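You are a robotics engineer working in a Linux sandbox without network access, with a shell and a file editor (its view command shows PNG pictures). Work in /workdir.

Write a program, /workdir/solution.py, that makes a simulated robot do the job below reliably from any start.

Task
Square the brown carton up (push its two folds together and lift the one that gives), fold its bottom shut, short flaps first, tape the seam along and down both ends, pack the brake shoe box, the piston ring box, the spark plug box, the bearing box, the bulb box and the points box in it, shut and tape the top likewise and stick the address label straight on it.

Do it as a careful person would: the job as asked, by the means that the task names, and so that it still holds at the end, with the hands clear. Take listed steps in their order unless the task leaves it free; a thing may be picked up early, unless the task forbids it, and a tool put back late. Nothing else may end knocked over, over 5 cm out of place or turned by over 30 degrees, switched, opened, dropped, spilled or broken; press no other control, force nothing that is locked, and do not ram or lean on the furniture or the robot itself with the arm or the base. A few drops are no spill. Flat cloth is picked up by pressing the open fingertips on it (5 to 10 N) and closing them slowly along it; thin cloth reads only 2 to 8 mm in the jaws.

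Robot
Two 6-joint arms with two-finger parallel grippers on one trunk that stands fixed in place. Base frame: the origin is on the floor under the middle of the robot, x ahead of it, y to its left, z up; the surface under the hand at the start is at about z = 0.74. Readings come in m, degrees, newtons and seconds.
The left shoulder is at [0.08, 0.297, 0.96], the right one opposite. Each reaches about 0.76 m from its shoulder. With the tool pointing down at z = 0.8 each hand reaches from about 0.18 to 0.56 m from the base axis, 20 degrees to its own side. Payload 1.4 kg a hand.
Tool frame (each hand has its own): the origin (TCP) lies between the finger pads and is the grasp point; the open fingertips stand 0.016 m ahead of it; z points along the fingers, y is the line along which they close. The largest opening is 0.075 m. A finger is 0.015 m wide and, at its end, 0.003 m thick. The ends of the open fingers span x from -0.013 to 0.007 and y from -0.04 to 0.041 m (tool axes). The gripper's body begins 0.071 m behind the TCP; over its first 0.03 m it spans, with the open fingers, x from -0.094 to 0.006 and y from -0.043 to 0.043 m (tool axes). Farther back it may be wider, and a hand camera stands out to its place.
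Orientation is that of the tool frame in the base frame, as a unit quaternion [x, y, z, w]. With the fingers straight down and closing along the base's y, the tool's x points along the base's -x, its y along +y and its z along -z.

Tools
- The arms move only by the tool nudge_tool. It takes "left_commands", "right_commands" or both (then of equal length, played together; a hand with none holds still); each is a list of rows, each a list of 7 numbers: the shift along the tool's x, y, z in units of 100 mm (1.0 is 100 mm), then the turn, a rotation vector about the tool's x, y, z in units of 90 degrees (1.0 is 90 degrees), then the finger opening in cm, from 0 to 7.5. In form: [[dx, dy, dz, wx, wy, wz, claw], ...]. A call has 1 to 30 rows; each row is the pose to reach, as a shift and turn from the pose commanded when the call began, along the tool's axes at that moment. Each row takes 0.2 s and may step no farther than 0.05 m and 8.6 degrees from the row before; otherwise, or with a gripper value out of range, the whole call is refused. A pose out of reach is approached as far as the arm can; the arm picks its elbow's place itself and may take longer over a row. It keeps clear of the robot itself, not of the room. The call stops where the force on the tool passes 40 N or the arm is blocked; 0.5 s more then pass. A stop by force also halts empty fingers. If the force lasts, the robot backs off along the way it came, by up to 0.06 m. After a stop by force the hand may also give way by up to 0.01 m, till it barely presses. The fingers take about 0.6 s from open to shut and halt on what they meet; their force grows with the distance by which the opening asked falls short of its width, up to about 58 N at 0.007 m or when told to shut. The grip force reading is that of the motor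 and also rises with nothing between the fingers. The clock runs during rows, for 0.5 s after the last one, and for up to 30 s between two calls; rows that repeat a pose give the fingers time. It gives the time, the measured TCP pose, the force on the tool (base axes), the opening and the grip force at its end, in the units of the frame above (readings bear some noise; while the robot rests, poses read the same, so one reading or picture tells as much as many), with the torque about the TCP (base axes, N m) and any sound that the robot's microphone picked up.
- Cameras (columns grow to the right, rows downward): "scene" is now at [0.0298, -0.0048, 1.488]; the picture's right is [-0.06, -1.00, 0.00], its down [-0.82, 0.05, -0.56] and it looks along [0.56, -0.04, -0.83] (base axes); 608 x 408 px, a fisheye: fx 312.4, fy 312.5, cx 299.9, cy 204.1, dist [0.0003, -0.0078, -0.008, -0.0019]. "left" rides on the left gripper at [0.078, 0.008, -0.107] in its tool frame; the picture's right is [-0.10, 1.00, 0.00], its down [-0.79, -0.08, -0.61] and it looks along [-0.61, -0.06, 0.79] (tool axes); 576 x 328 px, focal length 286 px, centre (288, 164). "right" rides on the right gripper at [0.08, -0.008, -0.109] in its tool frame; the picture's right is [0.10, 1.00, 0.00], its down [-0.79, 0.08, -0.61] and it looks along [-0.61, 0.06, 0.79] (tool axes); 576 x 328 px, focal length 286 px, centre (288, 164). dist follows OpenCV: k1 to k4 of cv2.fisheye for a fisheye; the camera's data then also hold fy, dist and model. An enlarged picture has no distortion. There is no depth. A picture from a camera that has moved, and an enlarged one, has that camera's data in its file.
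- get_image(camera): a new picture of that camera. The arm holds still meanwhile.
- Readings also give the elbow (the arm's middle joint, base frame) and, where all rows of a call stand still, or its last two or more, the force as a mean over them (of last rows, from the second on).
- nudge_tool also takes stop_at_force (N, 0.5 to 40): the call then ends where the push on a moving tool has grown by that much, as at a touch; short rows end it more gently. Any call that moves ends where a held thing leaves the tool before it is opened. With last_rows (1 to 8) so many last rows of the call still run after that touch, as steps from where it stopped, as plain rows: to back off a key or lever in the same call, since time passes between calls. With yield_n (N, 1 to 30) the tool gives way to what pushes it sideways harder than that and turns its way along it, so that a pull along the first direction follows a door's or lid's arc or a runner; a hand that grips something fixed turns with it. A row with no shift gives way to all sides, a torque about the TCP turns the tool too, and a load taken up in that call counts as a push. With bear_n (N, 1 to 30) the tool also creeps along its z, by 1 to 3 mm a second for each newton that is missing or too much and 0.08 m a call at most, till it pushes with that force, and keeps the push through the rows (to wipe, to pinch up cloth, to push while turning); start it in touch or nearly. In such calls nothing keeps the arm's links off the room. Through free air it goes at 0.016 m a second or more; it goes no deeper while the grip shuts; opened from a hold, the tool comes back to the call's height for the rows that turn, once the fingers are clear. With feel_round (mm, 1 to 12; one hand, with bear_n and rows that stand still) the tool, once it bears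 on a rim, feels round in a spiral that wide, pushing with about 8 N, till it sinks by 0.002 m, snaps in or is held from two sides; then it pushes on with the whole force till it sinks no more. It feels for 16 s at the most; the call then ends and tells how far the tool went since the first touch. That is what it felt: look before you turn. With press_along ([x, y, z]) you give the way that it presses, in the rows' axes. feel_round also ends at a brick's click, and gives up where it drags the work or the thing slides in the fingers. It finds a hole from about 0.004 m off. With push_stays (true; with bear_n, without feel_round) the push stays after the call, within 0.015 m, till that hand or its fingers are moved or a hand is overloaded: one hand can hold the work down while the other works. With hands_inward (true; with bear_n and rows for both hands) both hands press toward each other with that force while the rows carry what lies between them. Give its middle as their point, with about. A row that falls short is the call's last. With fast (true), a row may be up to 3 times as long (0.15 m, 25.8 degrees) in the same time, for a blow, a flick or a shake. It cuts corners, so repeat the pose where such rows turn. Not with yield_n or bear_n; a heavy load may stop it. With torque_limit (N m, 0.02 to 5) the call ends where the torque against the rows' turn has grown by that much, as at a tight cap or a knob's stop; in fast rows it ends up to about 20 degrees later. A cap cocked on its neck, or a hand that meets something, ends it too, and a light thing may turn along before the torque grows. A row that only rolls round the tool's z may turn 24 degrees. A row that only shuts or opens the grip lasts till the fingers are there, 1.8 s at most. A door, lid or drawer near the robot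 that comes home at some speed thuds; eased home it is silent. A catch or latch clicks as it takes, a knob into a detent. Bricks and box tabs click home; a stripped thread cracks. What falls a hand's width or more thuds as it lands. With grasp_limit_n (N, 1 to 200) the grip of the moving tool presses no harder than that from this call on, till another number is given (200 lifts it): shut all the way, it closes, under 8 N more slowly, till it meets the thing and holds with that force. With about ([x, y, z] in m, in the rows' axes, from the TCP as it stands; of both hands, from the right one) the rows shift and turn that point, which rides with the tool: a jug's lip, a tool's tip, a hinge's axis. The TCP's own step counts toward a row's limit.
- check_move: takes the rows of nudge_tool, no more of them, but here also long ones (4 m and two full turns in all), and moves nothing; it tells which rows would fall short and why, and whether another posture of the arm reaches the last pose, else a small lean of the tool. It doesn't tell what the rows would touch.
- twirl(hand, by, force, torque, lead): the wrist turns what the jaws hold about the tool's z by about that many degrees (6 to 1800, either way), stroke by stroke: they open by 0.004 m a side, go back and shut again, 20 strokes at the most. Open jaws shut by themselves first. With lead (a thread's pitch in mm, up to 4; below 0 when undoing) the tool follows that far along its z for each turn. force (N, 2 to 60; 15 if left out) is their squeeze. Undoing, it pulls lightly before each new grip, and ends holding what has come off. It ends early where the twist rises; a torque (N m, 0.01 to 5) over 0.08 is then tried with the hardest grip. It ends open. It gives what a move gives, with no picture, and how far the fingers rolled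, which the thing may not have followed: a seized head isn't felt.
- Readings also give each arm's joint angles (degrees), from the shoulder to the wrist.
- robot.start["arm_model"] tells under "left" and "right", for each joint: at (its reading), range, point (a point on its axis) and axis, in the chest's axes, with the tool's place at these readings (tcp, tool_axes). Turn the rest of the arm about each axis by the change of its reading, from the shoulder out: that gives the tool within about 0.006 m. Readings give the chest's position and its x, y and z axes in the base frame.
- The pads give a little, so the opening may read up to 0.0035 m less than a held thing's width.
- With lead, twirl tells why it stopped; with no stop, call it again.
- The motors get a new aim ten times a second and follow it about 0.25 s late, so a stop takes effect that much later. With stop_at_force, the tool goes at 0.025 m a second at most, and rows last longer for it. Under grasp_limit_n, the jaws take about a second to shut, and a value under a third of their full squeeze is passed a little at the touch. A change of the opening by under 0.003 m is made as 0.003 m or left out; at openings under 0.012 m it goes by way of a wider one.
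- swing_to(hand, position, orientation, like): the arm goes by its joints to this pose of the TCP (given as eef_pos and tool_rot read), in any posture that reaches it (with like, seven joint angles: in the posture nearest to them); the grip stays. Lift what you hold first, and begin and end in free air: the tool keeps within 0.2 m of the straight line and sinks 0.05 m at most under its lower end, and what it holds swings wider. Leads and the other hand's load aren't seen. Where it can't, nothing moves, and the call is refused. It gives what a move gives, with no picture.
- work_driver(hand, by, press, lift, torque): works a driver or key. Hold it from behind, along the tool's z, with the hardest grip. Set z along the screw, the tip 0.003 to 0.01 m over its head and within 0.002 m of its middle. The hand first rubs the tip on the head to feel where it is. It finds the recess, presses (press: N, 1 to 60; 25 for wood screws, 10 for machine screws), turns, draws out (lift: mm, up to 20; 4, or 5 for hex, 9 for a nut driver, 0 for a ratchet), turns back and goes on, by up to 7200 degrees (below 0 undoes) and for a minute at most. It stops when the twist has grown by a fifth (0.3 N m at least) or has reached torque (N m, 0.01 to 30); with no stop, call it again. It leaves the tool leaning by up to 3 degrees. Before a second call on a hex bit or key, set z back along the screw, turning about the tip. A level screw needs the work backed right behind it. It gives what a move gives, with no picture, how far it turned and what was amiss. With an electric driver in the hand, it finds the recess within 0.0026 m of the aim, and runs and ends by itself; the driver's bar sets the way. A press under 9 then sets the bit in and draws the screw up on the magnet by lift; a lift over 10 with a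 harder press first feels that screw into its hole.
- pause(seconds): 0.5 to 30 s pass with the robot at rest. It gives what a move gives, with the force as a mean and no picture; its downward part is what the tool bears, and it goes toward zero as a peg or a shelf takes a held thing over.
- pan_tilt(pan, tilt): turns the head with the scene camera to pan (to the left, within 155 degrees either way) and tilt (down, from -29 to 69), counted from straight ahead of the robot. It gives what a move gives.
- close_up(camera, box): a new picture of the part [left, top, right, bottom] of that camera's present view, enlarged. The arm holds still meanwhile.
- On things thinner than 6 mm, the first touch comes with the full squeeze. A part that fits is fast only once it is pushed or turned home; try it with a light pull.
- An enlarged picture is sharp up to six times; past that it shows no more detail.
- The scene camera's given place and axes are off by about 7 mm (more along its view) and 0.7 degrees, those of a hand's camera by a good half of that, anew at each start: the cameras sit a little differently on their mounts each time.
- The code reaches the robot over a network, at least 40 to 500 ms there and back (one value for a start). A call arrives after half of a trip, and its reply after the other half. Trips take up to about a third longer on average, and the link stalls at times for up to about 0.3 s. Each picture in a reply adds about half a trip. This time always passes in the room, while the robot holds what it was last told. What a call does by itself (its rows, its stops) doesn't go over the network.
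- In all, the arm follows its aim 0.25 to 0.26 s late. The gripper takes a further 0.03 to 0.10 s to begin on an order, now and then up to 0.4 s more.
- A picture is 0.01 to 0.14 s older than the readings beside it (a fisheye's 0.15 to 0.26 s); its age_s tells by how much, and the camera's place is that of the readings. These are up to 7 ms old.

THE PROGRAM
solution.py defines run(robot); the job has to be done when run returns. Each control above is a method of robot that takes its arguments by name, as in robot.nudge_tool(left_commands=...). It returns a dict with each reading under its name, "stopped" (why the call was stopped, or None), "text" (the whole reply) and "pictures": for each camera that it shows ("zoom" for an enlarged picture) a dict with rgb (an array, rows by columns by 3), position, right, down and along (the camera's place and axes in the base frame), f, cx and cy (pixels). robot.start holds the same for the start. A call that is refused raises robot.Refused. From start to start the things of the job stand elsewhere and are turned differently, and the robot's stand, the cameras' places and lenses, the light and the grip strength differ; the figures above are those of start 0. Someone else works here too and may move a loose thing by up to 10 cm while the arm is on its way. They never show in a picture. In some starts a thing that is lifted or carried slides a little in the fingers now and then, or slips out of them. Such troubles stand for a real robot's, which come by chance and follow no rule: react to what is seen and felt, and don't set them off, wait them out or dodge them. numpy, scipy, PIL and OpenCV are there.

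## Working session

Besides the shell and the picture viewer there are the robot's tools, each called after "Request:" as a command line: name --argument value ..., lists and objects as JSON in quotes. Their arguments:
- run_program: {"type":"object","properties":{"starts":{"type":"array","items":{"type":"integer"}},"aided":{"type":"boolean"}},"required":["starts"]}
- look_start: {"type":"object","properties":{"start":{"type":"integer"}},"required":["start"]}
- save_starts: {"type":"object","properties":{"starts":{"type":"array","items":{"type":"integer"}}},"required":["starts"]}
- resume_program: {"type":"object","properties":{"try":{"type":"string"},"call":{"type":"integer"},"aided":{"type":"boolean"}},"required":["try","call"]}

Start 0 reads:
t: 0.0
left_eef_pos: [0.2994, 0.2535, 0.9553]
left_tool_rot: [0.0, 1.0, 0.004, -0.008]
left_wrist_force: [-0.3, -0.2, -0.4]
left_ft_torque: [0.05, 0.0, 0.01]
left_opening: 0.0749
left_grip_force: 0.1
left_joint angles: [9.5, 4.5, 0.0, 105.8, 70.7, 90.3, 9.5]
left_elbow: [0.1, 0.293, 1.223]
right_eef_pos: [0.2724, -0.0222, 0.956]
right_tool_rot: [-0.003, 1.0, 0.0, 0.003]
right_wrist_force: [-0.3, -0.1, 0.6]
right_ft_torque: [-0.01, -0.01, -0.03]
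right_opening: 0.0749
right_grip_force: 0.0
right_joint angles: [47.4, 23.4, 0.0, 81.7, 74.7, 90.3, 47.1]
right_elbow: [0.1449, -0.208, 1.2021]
chest position: [0.0001, -0.0, 0.9601]
chest axes: [[1.0, 0.0004, 0.0], [-0.0004, 1.0, 0.0], [0.0, 0.0, 1.0]]
head pan, tilt: [-3.6, 55.7]
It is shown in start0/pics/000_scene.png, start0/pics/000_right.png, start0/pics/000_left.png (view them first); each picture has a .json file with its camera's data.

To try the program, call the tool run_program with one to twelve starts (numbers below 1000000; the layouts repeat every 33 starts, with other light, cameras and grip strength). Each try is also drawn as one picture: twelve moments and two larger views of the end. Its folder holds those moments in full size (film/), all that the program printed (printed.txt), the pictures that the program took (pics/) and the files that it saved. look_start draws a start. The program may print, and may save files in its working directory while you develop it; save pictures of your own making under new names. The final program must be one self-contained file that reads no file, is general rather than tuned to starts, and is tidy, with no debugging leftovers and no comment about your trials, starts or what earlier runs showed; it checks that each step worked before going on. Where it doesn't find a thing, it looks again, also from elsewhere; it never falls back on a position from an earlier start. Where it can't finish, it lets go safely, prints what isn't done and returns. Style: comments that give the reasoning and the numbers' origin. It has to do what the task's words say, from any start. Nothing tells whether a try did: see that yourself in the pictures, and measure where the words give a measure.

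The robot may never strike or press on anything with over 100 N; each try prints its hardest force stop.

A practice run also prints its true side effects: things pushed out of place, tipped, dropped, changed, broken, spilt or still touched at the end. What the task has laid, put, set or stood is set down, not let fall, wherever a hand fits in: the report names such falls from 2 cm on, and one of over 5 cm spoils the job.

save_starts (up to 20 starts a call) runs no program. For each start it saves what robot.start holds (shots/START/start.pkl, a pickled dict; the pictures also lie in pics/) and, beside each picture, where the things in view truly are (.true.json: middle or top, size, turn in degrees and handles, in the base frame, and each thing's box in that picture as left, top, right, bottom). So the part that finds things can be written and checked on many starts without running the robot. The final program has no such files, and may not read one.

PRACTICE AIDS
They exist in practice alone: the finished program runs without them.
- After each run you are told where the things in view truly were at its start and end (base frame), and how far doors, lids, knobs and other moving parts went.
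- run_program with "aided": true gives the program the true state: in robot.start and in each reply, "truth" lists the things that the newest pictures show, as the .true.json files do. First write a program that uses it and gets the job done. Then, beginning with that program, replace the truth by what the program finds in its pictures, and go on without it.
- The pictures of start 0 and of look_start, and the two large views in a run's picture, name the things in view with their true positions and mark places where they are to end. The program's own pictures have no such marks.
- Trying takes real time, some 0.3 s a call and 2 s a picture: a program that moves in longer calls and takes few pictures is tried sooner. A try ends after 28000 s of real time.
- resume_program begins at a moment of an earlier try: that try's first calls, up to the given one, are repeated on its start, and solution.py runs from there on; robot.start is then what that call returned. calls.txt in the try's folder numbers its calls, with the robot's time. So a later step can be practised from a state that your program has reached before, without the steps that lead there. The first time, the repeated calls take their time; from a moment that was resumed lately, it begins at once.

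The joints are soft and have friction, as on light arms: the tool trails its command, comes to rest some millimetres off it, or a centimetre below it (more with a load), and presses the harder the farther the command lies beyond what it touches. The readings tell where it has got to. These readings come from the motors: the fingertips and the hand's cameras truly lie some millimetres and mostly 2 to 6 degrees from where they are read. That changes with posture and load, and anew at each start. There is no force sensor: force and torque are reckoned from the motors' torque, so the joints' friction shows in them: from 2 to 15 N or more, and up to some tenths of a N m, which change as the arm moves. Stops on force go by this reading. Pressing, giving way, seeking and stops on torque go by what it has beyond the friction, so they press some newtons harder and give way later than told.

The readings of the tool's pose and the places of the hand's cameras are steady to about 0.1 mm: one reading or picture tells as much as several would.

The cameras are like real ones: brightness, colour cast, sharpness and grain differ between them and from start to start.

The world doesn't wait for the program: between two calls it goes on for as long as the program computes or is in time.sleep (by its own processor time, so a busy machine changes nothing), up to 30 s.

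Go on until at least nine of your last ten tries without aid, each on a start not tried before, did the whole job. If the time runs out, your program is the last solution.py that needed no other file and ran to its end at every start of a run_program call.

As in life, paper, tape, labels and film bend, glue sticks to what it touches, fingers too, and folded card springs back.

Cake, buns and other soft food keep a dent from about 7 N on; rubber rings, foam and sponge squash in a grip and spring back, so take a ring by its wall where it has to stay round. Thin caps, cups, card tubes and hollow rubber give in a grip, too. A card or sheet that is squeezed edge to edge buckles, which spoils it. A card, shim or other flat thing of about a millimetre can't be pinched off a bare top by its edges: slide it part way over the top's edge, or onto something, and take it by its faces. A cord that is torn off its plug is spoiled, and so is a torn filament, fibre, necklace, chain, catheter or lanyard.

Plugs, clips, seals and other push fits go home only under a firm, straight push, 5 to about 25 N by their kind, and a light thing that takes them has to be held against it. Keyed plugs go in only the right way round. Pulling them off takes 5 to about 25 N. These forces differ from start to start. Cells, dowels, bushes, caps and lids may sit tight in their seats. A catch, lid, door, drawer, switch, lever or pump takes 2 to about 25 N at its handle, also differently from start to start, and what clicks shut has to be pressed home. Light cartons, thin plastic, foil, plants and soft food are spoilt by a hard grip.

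```bash
cd /workdir; ls -laR . | head -50; cat start0/pics/*.json; nproc; free -g; python3 -V
```

```text
.:
total 16
drwxr-xr-x  4 agent agent 4096 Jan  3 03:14 .
drwxr-xr-x 22 root  root  4096 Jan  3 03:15 ..
drwxr-xr-x  2 agent agent 4096 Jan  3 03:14 pics
drwxr-xr-x  3 agent agent 4096 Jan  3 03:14 start0

./pics:
total 8
drwxr-xr-x 2 agent agent 4096 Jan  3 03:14 .
drwxr-xr-x 4 agent agent 4096 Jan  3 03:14 ..

./start0:
total 12
drwxr-xr-x 3 agent agent 4096 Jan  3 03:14 .
drwxr-xr-x 4 agent agent 4096 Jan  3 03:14 ..
drwxr-xr-x 2 agent agent 4096 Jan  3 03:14 pics

./start0/pics:
total 944
drwxr-xr-x 2 agent agent   4096 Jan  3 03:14 .
drwxr-xr-x 3 agent agent   4096 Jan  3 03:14 ..
-rw-r--r-- 1 agent agent    199 Jan  1  1970 000_left.json
-rw-r--r-- 1 agent agent 254968 Jan  1  1970 000_left.png
-rw-r--r-- 1 agent agent    199 Jan  1  1970 000_right.json
-rw-r--r-- 1 agent agent 300282 Jan  1  1970 000_right.png
-rw-r--r-- 1 agent agent    275 Jan  1  1970 000_scene.json
-rw-r--r-- 1 agent agent 381142 Jan  1  1970 000_scene.png
{"position": [0.2219, 0.2596, 1.0647], "right": [0.0977, 0.9952, 0.0058], "down": [0.7968, -0.0817, 0.5988], "along": [0.5964, -0.0539, -0.8009], "f": 285.7, "cx": 288.0, "cy": 164.0, "age_s": 0.035}{"position": [0.1923, -0.0313, 1.0647], "right": [-0.1026, 0.9947, -0.0016], "down": [0.7827, 0.0817, 0.617], "along": [0.6139, 0.0621, -0.7869], "f": 285.7, "cx": 288.0, "cy": 164.0, "age_s": 0.043}{"position": [0.0298, -0.0048, 1.488], "right": [-0.0627, -0.998, 0.0], "down": [-0.8245, 0.0518, -0.5635], "along": [0.5624, -0.0353, -0.8261], "f": 312.4, "cx": 299.9, "cy": 204.1, "fy": 312.5, "dist": [0.0003, -0.0078, -0.008, -0.0019], "model": "fisheye", "age_s": 0.219}2
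               total        used        free      shared  buff/cache   available
Mem:               3           0           3           0           0           3
Swap:              0           0           0
Python 3.13.15
```

View /workdir/start0/pics/000_scene.png

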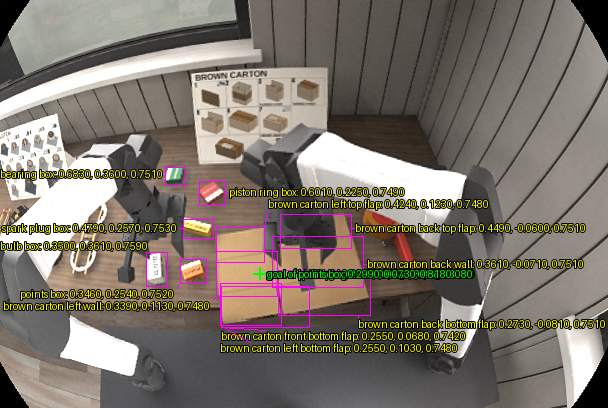

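View /workdir/start0/pics/000_right.png

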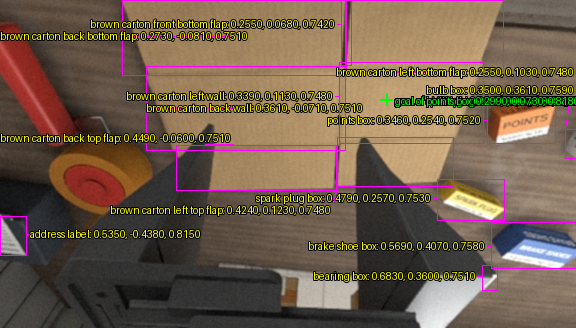

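View /workdir/start0/pics/000_left.png

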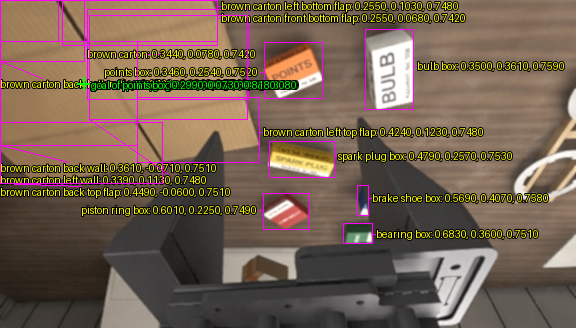

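Request:
save_starts --starts '[0,1,2,3,4,5,6,7,8,9,10,11,12,13,14,15,16,17,18,19]'

```text
shots/0: start.pkl, pics/000_scene.true.json, pics/000_right.true.json, pics/000_left.true.json
shots/1: start.pkl, pics/000_scene.true.json, pics/000_right.true.json, pics/000_left.true.json
shots/2: start.pkl, pics/000_scene.true.json, pics/000_right.true.json, pics/000_left.true.json
shots/3: start.pkl, pics/000_scene.true.json, pics/000_right.true.json, pics/000_left.true.json
shots/4: start.pkl, pics/000_scene.true.json, pics/000_right.true.json, pics/000_left.true.json
shots/5: start.pkl, pics/000_scene.true.json, pics/000_right.true.json, pics/000_left.true.json
shots/6: start.pkl, pics/000_scene.true.json, pics/000_right.true.json, pics/000_left.true.json
shots/7: start.pkl, pics/000_scene.true.json, pics/000_right.true.json, pics/000_left.true.json
shots/8: start.pkl, pics/000_scene.true.json, pics/000_right.true.json, pics/000_left.true.json
shots/9: start.pkl, pics/000_scene.true.json, pics/000_right.true.json, pics/000_left.true.json
shots/10: start.pkl, pics/000_scene.true.json, pics/000_right.true.json, pics/000_left.true.json
shots/11: start.pkl, pics/000_scene.true.json, pics/000_right.true.json, pics/000_left.true.json
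shots/12: start.pkl, pics/000_scene.true.json, pics/000_right.true.json, pics/000_left.true.json
shots/13: start.pkl, pics/000_scene.true.json, pics/000_right.true.json, pics/000_left.true.json
shots/14: start.pkl, pics/000_scene.true.json, pics/000_right.true.json, pics/000_left.true.json
shots/15: start.pkl, pics/000_scene.true.json, pics/000_right.true.json, pics/000_left.true.json
shots/16: start.pkl, pics/000_scene.true.json, pics/000_right.true.json, pics/000_left.true.json
shots/17: start.pkl, pics/000_scene.true.json, pics/000_right.true.json, pics/000_left.true.json
shots/18: start.pkl, pics/000_scene.true.json, pics/000_right.true.json, pics/000_left.true.json
shots/19: start.pkl, pics/000_scene.true.json, pics/000_right.true.json, pics/000_left.true.json
```

Request:
look_start --start 1

```text
t: 0.0
left_eef_pos: [0.3359, 0.2066, 0.9556]
left_tool_rot: [0.0, 1.0, -0.003, 0.002]
left_wrist_force: [0.3, -0.3, -0.1]
left_ft_torque: [-0.03, -0.03, 0.01]
left_opening: 0.0751
left_grip_force: 0.0
left_joint angles: [16.2, 13.3, 0.0, 95.1, 71.3, 89.8, 16.1]
left_elbow: [0.1381, 0.2771, 1.217]
right_eef_pos: [0.2527, -0.0993, 1.0196]
right_tool_rot: [-0.003, 1.0, 0.003, -0.002]
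right_wrist_force: [0.2, 0.9, 0.4]
right_ft_torque: [-0.01, 0.02, -0.01]
right_opening: 0.0751
right_grip_force: 0.1
right_joint angles: [40.1, 8.9, 0.0, 86.0, 85.0, 89.5, 39.8]
right_elbow: [0.1068, -0.2608, 1.2211]
chest position: [0.0, 0.0, 0.96]
chest axes: [[1.0, 0.0, 0.0], [0.0, 1.0, 0.0], [0.0, 0.0, 1.0]]
head pan, tilt: [1.9, 56.6]
pictures: runs/002_start1/pics/000_scene.png, runs/002_start1/pics/000_right.png, runs/002_start1/pics/000_left.png
```

```bash
cd /workdir; cat shots/0/pics/000_scene.true.json; echo; python3 -c "
import pickle
s=pickle.load(open('shots/0/start.pkl','rb'))
for k,v in s.items():
    if k=='pictures':
        for c,p in v.items(): print(c,{a:(b if a!='rgb' else b.shape) for a,b in p.items()})
    else: print(k,v)
"; pip list 2>/dev/null
```

```text
{"time_s": 0.0, "things": [{"name": "brown carton", "centre": [0.344, 0.078, 0.742], "size": [0.22, 0.101, 0.004], "yaw": -83.0, "tilt": 0, "foot_top_z": [0.74, 0.743]}, {"name": "brake shoe box", "centre": [0.569, 0.407, 0.758], "size": [0.11, 0.052, 0.036], "yaw": 79.0, "tilt": 0, "foot_top_z": [0.74, 0.776]}, {"name": "brown carton inside", "top": [0.299, 0.073, 0.818], "size": [0.208, 0.138], "yaw": -83.0}, {"name": "piston ring box", "centre": [0.601, 0.225, 0.749], "size": [0.056, 0.056, 0.018], "yaw": -52.0, "tilt": 0, "foot_top_z": [0.74, 0.758], "box": [199, 181, 225, 205]}, {"name": "spark plug box", "centre": [0.479, 0.257, 0.753], "size": [0.09, 0.026, 0.026], "yaw": 71.0, "tilt": 0, "foot_top_z": [0.74, 0.766], "box": [183, 219, 213, 238]}, {"name": "bearing box", "centre": [0.683, 0.36, 0.751], "size": [0.054, 0.054, 0.022], "yaw": 177.0, "tilt": 0, "foot_top_z": [0.74, 0.762], "box": [165, 167, 185, 185]}, {"name": "bulb box", "centre": [0.35, 0.361, 0.759], "size": [0.07, 0.04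, 0.038], "yaw": -169.0, "tilt": 0, "foot_top_z": [0.74, 0.778], "box": [146, 252, 167, 286]}, {"name": "points box", "centre": [0.346, 0.254, 0.752], "size": [0.055, 0.038, 0.024], "yaw": 110.0, "tilt": 0, "foot_top_z": [0.74, 0.764], "box": [180, 259, 206, 283]}, {"name": "address label", "centre": [0.535, -0.438, 0.815], "size": [0.076, 0.114, 0.0], "yaw": -96.0, "tilt": 0, "foot_top_z": [0.814, 0.816]}, {"name": "brown carton back bottom flap", "centre": [0.273, -0.081, 0.751], "handles": [[0.247, -0.12, 0.751]], "moves": "turns", "axis": [0.12, -0.99, 0.0], "pivot": [0.311, -0.077, 0.751], "now": 0.0, "shut_open": [90.0, 0.0], "box": [278, 270, 370, 315]}, {"name": "brown carton back wall", "centre": [0.361, -0.071, 0.751], "moves": "turns", "axis": [-0.99, -0.12, 0.0], "pivot": [0.374, -0.18, 0.749], "now": 178.0, "shut_open": [90.0, 0.0], "box": [272, 236, 363, 287]}, {"name": "brown carton front bottom flap", "centre": [0.255, 0.068, 0.742], "handles": [[0.222, 0.1, 0.742]], "moves": "turns", "axis": [-0.12, 0.99, 0.0], "pivot": [0.293, 0.072, 0.742], "now": 0.0, "shut_open": [90.0, 0.0], "box": [221, 286, 309, 327]}, {"name": "brown carton left bottom flap", "centre": [0.255, 0.103, 0.748], "handles": [[0.228, 0.076, 0.749]], "moves": "turns", "axis": [0.12, -0.99, 0.03], "pivot": [0.293, 0.107, 0.748], "now": 0.0, "shut_open": [90.0, 0.0], "box": [220, 283, 281, 325]}, {"name": "brown carton left wall", "centre": [0.339, 0.113, 0.748], "moves": "turns", "axis": [-0.99, -0.12, 0.0], "pivot": [0.348, 0.038, 0.749], "now": 2.0, "shut_open": [90.0, 0.0], "box": [216, 251, 277, 296]}, {"name": "brown carton back top flap", "centre": [0.449, -0.06, 0.751], "handles": [[0.479, -0.057, 0.751]], "moves": "turns", "axis": [-0.12, 0.99, 0.0], "pivot": [0.411, -0.065, 0.751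], "now": 0.0, "shut_open": [90.0, 0.0], "box": [280, 214, 351, 248]}, {"name": "brown carton left top flap", "centre": [0.424, 0.123, 0.748], "handles": [[0.453, 0.126, 0.748]], "moves": "turns", "axis": [-0.12, 0.99, -0.03], "pivot": [0.386, 0.118, 0.748], "now": 0.0, "shut_open": [90.0, 0.0], "box": [216, 227, 264, 262]}]}
stopped None
text t: 0.0
left_eef_pos: [0.2994, 0.2535, 0.9553]
left_tool_rot: [0.0, 1.0, 0.004, -0.008]
left_wrist_force: [-0.3, -0.2, -0.4]
left_ft_torque: [0.05, 0.0, 0.01]
left_opening: 0.0749
left_grip_force: 0.1
left_joint angles: [9.5, 4.5, 0.0, 105.8, 70.7, 90.3, 9.5]
left_elbow: [0.1, 0.293, 1.223]
right_eef_pos: [0.2724, -0.0222, 0.956]
right_tool_rot: [-0.003, 1.0, 0.0, 0.003]
right_wrist_force: [-0.3, -0.1, 0.6]
right_ft_torque: [-0.01, -0.01, -0.03]
right_opening: 0.0749
right_grip_force: 0.0
right_joint angles: [47.4, 23.4, 0.0, 81.7, 74.7, 90.3, 47.1]
right_elbow: [0.1449, -0.208, 1.2021]
chest position: [0.0001, -0.0, 0.9601]
chest axes: [[1.0, 0.0004, 0.0], [-0.0004, 1.0, 0.0], [0.0, 0.0, 1.0]]
head pan, tilt: [-3.6, 55.7]
t 0.0
left_eef_pos [0.2994, 0.2535, 0.9553]
left_tool_rot [0.0, 1.0, 0.004, -0.008]
left_wrist_force [-0.3, -0.2, -0.4]
left_ft_torque [0.05, 0.0, 0.01]
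left_opening 0.0749
left_grip_force 0.1
left_joint angles [9.5, 4.5, 0.0, 105.8, 70.7, 90.3, 9.5]
left_elbow [0.1, 0.293, 1.223]
right_eef_pos [0.2724, -0.0222, 0.956]
right_tool_rot [-0.003, 1.0, 0.0, 0.003]
right_wrist_force [-0.3, -0.1, 0.6]
right_ft_torque [-0.01, -0.01, -0.03]
right_opening 0.0749
right_grip_force 0.0
right_joint angles [47.4, 23.4, 0.0, 81.7, 74.7, 90.3, 47.1]
right_elbow [0.1449, -0.208, 1.2021]
chest position [0.0001, -0.0, 0.9601]
chest axes [[1.0, 0.0004, 0.0], [-0.0004, 1.0, 0.0], [0.0, 0.0, 1.0]]
head pan, tilt [-3.6, 55.7]
scene {'position': array([ 0.0298, -0.0048,  1.488 ]), 'right': array([-0.0627, -0.998 ,  0.    ]), 'down': array([-0.8245,  0.0518, -0.5635]), 'along': array([ 0.5624, -0.0353, -0.8261]), 'f': 312.4, 'cx': 299.9, 'cy': 204.1, 'fy': 312.5, 'dist': array([ 0.0003, -0.0078, -0.008 , -0.0019]), 'model': 'fisheye', 'age_s': 0.219, 'rgb': (408, 608, 3)}
right {'position': array([ 0.1923, -0.0313,  1.0647]), 'right': array([-0.1026,  0.9947, -0.0016]), 'down': array([0.7827, 0.0817, 0.617 ]), 'along': array([ 0.6139,  0.0621, -0.7869]), 'f': 285.7, 'cx': 288.0, 'cy': 164.0, 'age_s': 0.043, 'rgb': (328, 576, 3)}
left {'position': array([0.2219, 0.2596, 1.0647]), 'right': array([0.0977, 0.9952, 0.0058]), 'down': array([ 0.7968, -0.0817,  0.5988]), 'along': array([ 0.5964, -0.0539, -0.8009]), 'f': 285.7, 'cx': 288.0, 'cy': 164.0, 'age_s': 0.035, 'rgb': (328, 576, 3)}
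arm_model {'left': {'at': [9.51, 4.47, 0.0, 105.79, 70.7, 90.32, 9.47], 'range': [[-148.0, 173.0], [-88.0, 118.0], [0.0, 0.0], [2.0, 175.0], [-88.0, 88.0], [2.0, 178.0], [-118.0, 118.0]], 'point': [[0.06, 0.3, -0.0409], [0.0797, 0.2967, 0.0], [0.0797, 0.2967, 0.0], [0.1, 0.2933, 0.2632], [0.3472, 0.2519, 0.2347], [0.3849, 0.2456, 0.16], [0.3454, 0.2524, 0.1254]], 'axis': [[0.0, 0.0, -1.0], [0.1652, 0.9863, 0.0], [0.0, 0.0, 0.0], [0.1652, 0.9863, 0.0], [0.1652, 0.9863, 0.0], [0.9861, -0.1652, -0.0167], [0.0155, -0.0082, 0.9998]], 'slides': [False, False, False, False, False, False, False], 'tcp': [0.2994, 0.2535, -0.0049], 'tool_axes': [[-0.9999, 0.0007, 0.0155], [0.0008, 1.0, 0.0082], [-0.0155, 0.0082, -0.9998]]}, 'right': {'at': [47.42, 23.4, 0.0, 81.67, 74.66, 90.28, 47.14], 'range': [[-148.0, 173.0], [-88.0, 118.0], [0.0, 0.0], [2.0, 175.0], [-88.0, 88.0], [2.0, 178.0], [-118.0, 118.0]], 'point': [[0.06, -0.3, -0.0409], [0.0735, -0.2853, 0.0], [0.0735, -0.2853, 0.0], [0.1445, -0.2081, 0.2423], [0.3151, -0.0224, 0.2365], [0.3421, 0.0069, 0.1627], [0.3156, -0.0221, 0.1272]], 'axis': [[0.0, 0.0, 1.0], [-0.7363, 0.6767, 0.0], [0.0, 0.0, 0.0], [-0.7363, 0.6767, 0.0], [-0.7363, 0.6767, 0.0], [-0.6766, -0.7363, -0.0046], [0.0068, 0.0001, -1.0]], 'slides': [False, False, False, False, False, False, False], 'tcp': [0.2725, -0.0223, -0.0041], 'tool_axes': [[-1.0, -0.0048, -0.0068], [-0.0048, 1.0, 0.0001], [0.0068, 0.0001, -1.0]]}}
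```

View /workdir/runs/002_start1/pics/000_scene.png

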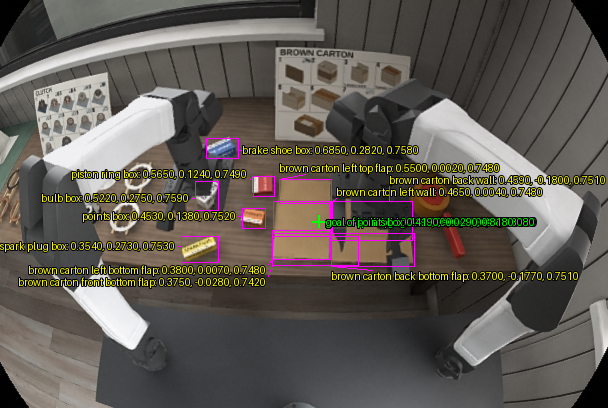

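Request:
save_starts --starts '[20,21,22,23,24,25,26,27,28,29,30,31,32]'

```text
shots/20: start.pkl, pics/000_scene.true.json, pics/000_right.true.json, pics/000_left.true.json
shots/21: start.pkl, pics/000_scene.true.json, pics/000_right.true.json, pics/000_left.true.json
shots/22: start.pkl, pics/000_scene.true.json, pics/000_right.true.json, pics/000_left.true.json
shots/23: start.pkl, pics/000_scene.true.json, pics/000_right.true.json, pics/000_left.true.json
shots/24: start.pkl, pics/000_scene.true.json, pics/000_right.true.json, pics/000_left.true.json
shots/25: start.pkl, pics/000_scene.true.json, pics/000_right.true.json, pics/000_left.true.json
shots/26: start.pkl, pics/000_scene.true.json, pics/000_right.true.json, pics/000_left.true.json
shots/27: start.pkl, pics/000_scene.true.json, pics/000_right.true.json, pics/000_left.true.json
shots/28: start.pkl, pics/000_scene.true.json, pics/000_right.true.json, pics/000_left.true.json
shots/29: start.pkl, pics/000_scene.true.json, pics/000_right.true.json, pics/000_left.true.json
shots/30: start.pkl, pics/000_scene.true.json, pics/000_right.true.json, pics/000_left.true.json
shots/31: start.pkl, pics/000_scene.true.json, pics/000_right.true.json, pics/000_left.true.json
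shots/32: start.pkl, pics/000_scene.true.json, pics/000_right.true.json, pics/000_left.true.json
```

```bash
cd /workdir; cat > /tmp/st.py <<'E'
import json,glob,pickle
import numpy as np
for s in range(33):
    try: d=json.load(open(f'shots/{s}/pics/000_scene.true.json'))
    except: continue
    T={t['name']:t for t in d['things']}
    for c in ('left','right'):
        for t in json.load(open(f'shots/{s}/pics/000_{c}.true.json'))['things']: T.setdefault(t['name'],t)
    st=pickle.load(open(f'shots/{s}/start.pkl','rb'))
    c=T['brown carton']
    print(s,c['centre'],c['size'],c['yaw'],T['brown carton inside']['size'],T['brown carton inside']['top'],'lab',T.get('address label',{}).get('centre'),T.get('address label',{}).get('yaw'),T.get('address label',{}).get('size'))
    print('    ',[(n[:5],t['centre'],int(t['yaw'])) for n,t in T.items() if n.endswith(' box')])
    print('    ',[n for n in T if not n.endswith(' box') and not n.startswith('brown carton') and n!='address label'])
E
python3 /tmp/st.py
```

```text
0 [0.344, 0.078, 0.742] [0.22, 0.101, 0.004] -83.0 [0.208, 0.138] [0.299, 0.073, 0.818] lab [0.535, -0.438, 0.815] -96.0 [0.076, 0.114, 0.0]
     [('brake', [0.569, 0.407, 0.758], 79), ('pisto', [0.601, 0.225, 0.749], -52), ('spark', [0.479, 0.257, 0.753], 71), ('beari', [0.683, 0.36, 0.751], 177), ('bulb ', [0.35, 0.361, 0.759], -169), ('point', [0.346, 0.254, 0.752], 110)]
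     []
1 [0.464, -0.031, 0.742] [0.22, 0.101, 0.004] -92.0 [0.208, 0.138] [0.419, -0.029, 0.818] lab [0.588, -0.539, 0.815] -99.0 [0.076, 0.114, 0.0]
     [('brake', [0.685, 0.282, 0.758], 123), ('pisto', [0.565, 0.124, 0.749], -173), ('spark', [0.354, 0.273, 0.753], -62), ('beari', [0.577, 0.386, 0.751], -117), ('bulb ', [0.522, 0.275, 0.759], 149), ('point', [0.453, 0.138, 0.752], -100)]
     []
2 [0.47, -0.02, 0.742] [0.22, 0.101, 0.004] -87.0 [0.208, 0.138] [0.425, -0.022, 0.818] lab [0.767, -0.427, 0.815] -77.0 [0.076, 0.114, 0.0]
     [('brake', [0.731, 0.26, 0.758], 60), ('pisto', [0.749, 0.058, 0.749], 79), ('spark', [0.492, 0.28, 0.753], 49), ('beari', [0.592, 0.182, 0.751], -28), ('bulb ', [0.473, 0.189, 0.759], 166), ('point', [0.681, 0.403, 0.752], -51)]
     []
3 [0.374, -0.062, 0.742] [0.22, 0.101, 0.004] -84.0 [0.208, 0.138] [0.33, -0.066, 0.818] lab None None None
     [('brake', [0.549, 0.357, 0.758], 19), ('pisto', [0.587, -0.079, 0.749], -34), ('spark', [0.572, 0.099, 0.753], 75), ('beari', [0.323, 0.129, 0.751], -61), ('bulb ', [0.381, 0.272, 0.759], 143), ('point', [0.636, 0.175, 0.752], -84)]
     []Traceback (most recent call last):
  File "/tmp/st.py", line 10, in <module>
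    c=T['brown carton']
      ~^^^^^^^^^^^^^^^^
KeyError: 'brown carton'
```

```bash
cd /workdir; cat > /tmp/st.py <<'E'
import json,glob,pickle
import numpy as np
for s in range(33):
    try: d=json.load(open(f'shots/{s}/pics/000_scene.true.json'))
    except: continue
    T={t['name']:t for t in d['things']}
    for c in ('left','right'):
        for t in json.load(open(f'shots/{s}/pics/000_{c}.true.json'))['things']: T.setdefault(t['name'],t)
    st=pickle.load(open(f'shots/{s}/start.pkl','rb'))
    cn=[n for n in T if n.endswith('carton')][0]
    c=T[cn]
    print(s,cn,c['centre'],c['size'],c['yaw'],T[cn+' inside']['size'],T[cn+' inside']['top'],'lab',T.get('address label',{}).get('centre'),T.get('address label',{}).get('yaw'),T.get('address label',{}).get('size'))
    print('    ',[(n[:-4],t['centre'][:2],int(t['yaw'])) for n,t in T.items() if n.endswith(' box')])
    print('    ',[n for n in T if not n.endswith(' box') and not n.startswith(cn) and n!='address label'])
E
python3 /tmp/st.py
```

```text
0 brown carton [0.344, 0.078, 0.742] [0.22, 0.101, 0.004] -83.0 [0.208, 0.138] [0.299, 0.073, 0.818] lab [0.535, -0.438, 0.815] -96.0 [0.076, 0.114, 0.0]
     [('brake shoe', [0.569, 0.407], 79), ('piston ring', [0.601, 0.225], -52), ('spark plug', [0.479, 0.257], 71), ('bearing', [0.683, 0.36], 177), ('bulb', [0.35, 0.361], -169), ('points', [0.346, 0.254], 110)]
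     []
1 brown carton [0.464, -0.031, 0.742] [0.22, 0.101, 0.004] -92.0 [0.208, 0.138] [0.419, -0.029, 0.818] lab [0.588, -0.539, 0.815] -99.0 [0.076, 0.114, 0.0]
     [('brake shoe', [0.685, 0.282], 123), ('piston ring', [0.565, 0.124], -173), ('spark plug', [0.354, 0.273], -62), ('bearing', [0.577, 0.386], -117), ('bulb', [0.522, 0.275], 149), ('points', [0.453, 0.138], -100)]
     []
2 brown carton [0.47, -0.02, 0.742] [0.22, 0.101, 0.004] -87.0 [0.208, 0.138] [0.425, -0.022, 0.818] lab [0.767, -0.427, 0.815] -77.0 [0.076, 0.114, 0.0]
     [('brake shoe', [0.731, 0.26], 60), ('piston ring', [0.749, 0.058], 79), ('spark plug', [0.492, 0.28], 49), ('bearing', [0.592, 0.182], -28), ('bulb', [0.473, 0.189], 166), ('points', [0.681, 0.403], -51)]
     []
3 brown carton [0.374, -0.062, 0.742] [0.22, 0.101, 0.004] -84.0 [0.208, 0.138] [0.33, -0.066, 0.818] lab None None None
     [('brake shoe', [0.549, 0.357], 19), ('piston ring', [0.587, -0.079], -34), ('spark plug', [0.572, 0.099], 75), ('bearing', [0.323, 0.129], -61), ('bulb', [0.381, 0.272], 143), ('points', [0.636, 0.175], -84)]
     []Traceback (most recent call last):
  File "/tmp/st.py", line 10, in <module>
    cn=[n for n in T if n.endswith('carton')][0]
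       ~~~~~~~~~~~~~~~~~~~~~~~~~~~~~~~~~~~~~~^^^
IndexError: list index out of range
```

```bash
cd /workdir; for s in 4 5 6; do python3 -c "
import json
for c in ('scene','left','right'):
  print([t['name'] for t in json.load(open('shots/$s/pics/000_%s.true.json'%c))['things']])
"; done; python3 - <<'E'
import pickle,numpy as np
from PIL import Image
ims=[pickle.load(open(f'/workdir/shots/{s}/start.pkl','rb'))['pictures']['scene']['rgb'] for s in range(33)]
import os; os.makedirs('/workdir/v',exist_ok=True)
for k in range(0,33,9):
    sub=ims[k:k+9]
    while len(sub)<9: sub.append(np.zeros_like(ims[0]))
    Image.fromarray(np.vstack([np.hstack(sub[i*3:i*3+3]) for i in range(3)])).save(f'/workdir/v/grid{k}.png')
E
```

```text
['brake shoe box', 'brown carton inside', 'piston ring box', 'spark plug box', 'bearing box', 'bulb box', 'points box', 'address label', 'brown carton back bottom flap', 'brown carton right bottom flap', 'brown carton left bottom flap', 'brown carton front bottom flap', 'brown carton back wall', 'brown carton left wall', 'red tape gun', 'brown carton back top flap']
['brake shoe box', 'brown carton inside', 'piston ring box', 'spark plug box', 'bearing box', 'bulb box', 'points box', 'address label', 'brown carton back bottom flap', 'brown carton right bottom flap', 'brown carton left bottom flap', 'brown carton front bottom flap', 'brown carton back wall', 'brown carton left wall', 'red tape gun', 'brown carton back top flap']
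['brake shoe box', 'brown carton inside', 'piston ring box', 'spark plug box', 'bearing box', 'bulb box', 'points box', 'address label', 'brown carton back bottom flap', 'brown carton right bottom flap', 'brown carton left bottom flap', 'brown carton front bottom flap', 'brown carton back wall', 'brown carton left wall', 'red tape gun', 'brown carton back top flap']
['brake shoe box', 'brown carton inside', 'piston ring box', 'spark plug box', 'bearing box', 'bulb box', 'points box', 'address label', 'brown carton back bottom flap', 'brown carton back wall', 'brown carton left bottom flap', 'brown carton front bottom flap', 'brown carton left wall', 'brown carton back top flap', 'brown carton front top flap', 'brown carton left top flap']
['brake shoe box', 'brown carton inside', 'piston ring box', 'spark plug box', 'bearing box', 'bulb box', 'points box', 'address label', 'brown carton back bottom flap', 'brown carton back wall', 'brown carton left bottom flap', 'brown carton front bottom flap', 'brown carton left wall', 'brown carton back top flap', 'brown carton front top flap', 'brown carton left top flap']
['brake shoe box', 'brown carton inside', 'piston ring box', 'spark plug box', 'bearing box', 'bulb box', 'points box', 'address label', 'brown carton back bottom flap', 'brown carton back wall', 'brown carton left bottom flap', 'brown carton front bottom flap', 'brown carton left wall', 'brown carton back top flap', 'brown carton front top flap', 'brown carton left top flap']
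['brown carton', 'brake shoe box', 'brown carton inside', 'piston ring box', 'spark plug box', 'bearing box', 'bulb box', 'points box', 'address label', 'brown carton back bottom flap', 'brown carton front bottom flap', 'brown carton left bottom flap', 'brown carton left wall', 'brown carton back wall', 'brown carton left top flap', 'brown carton front top flap']
['brown carton', 'brake shoe box', 'brown carton inside', 'piston ring box', 'spark plug box', 'bearing box', 'bulb box', 'points box', 'address label', 'brown carton back bottom flap', 'brown carton front bottom flap', 'brown carton left bottom flap', 'brown carton left wall', 'brown carton back wall', 'brown carton left top flap', 'brown carton front top flap']
['brown carton', 'brake shoe box', 'brown carton inside', 'piston ring box', 'spark plug box', 'bearing box', 'bulb box', 'points box', 'address label', 'brown carton back bottom flap', 'brown carton front bottom flap', 'brown carton left bottom flap', 'brown carton left wall', 'brown carton back wall', 'brown carton left top flap', 'brown carton front top flap']
```

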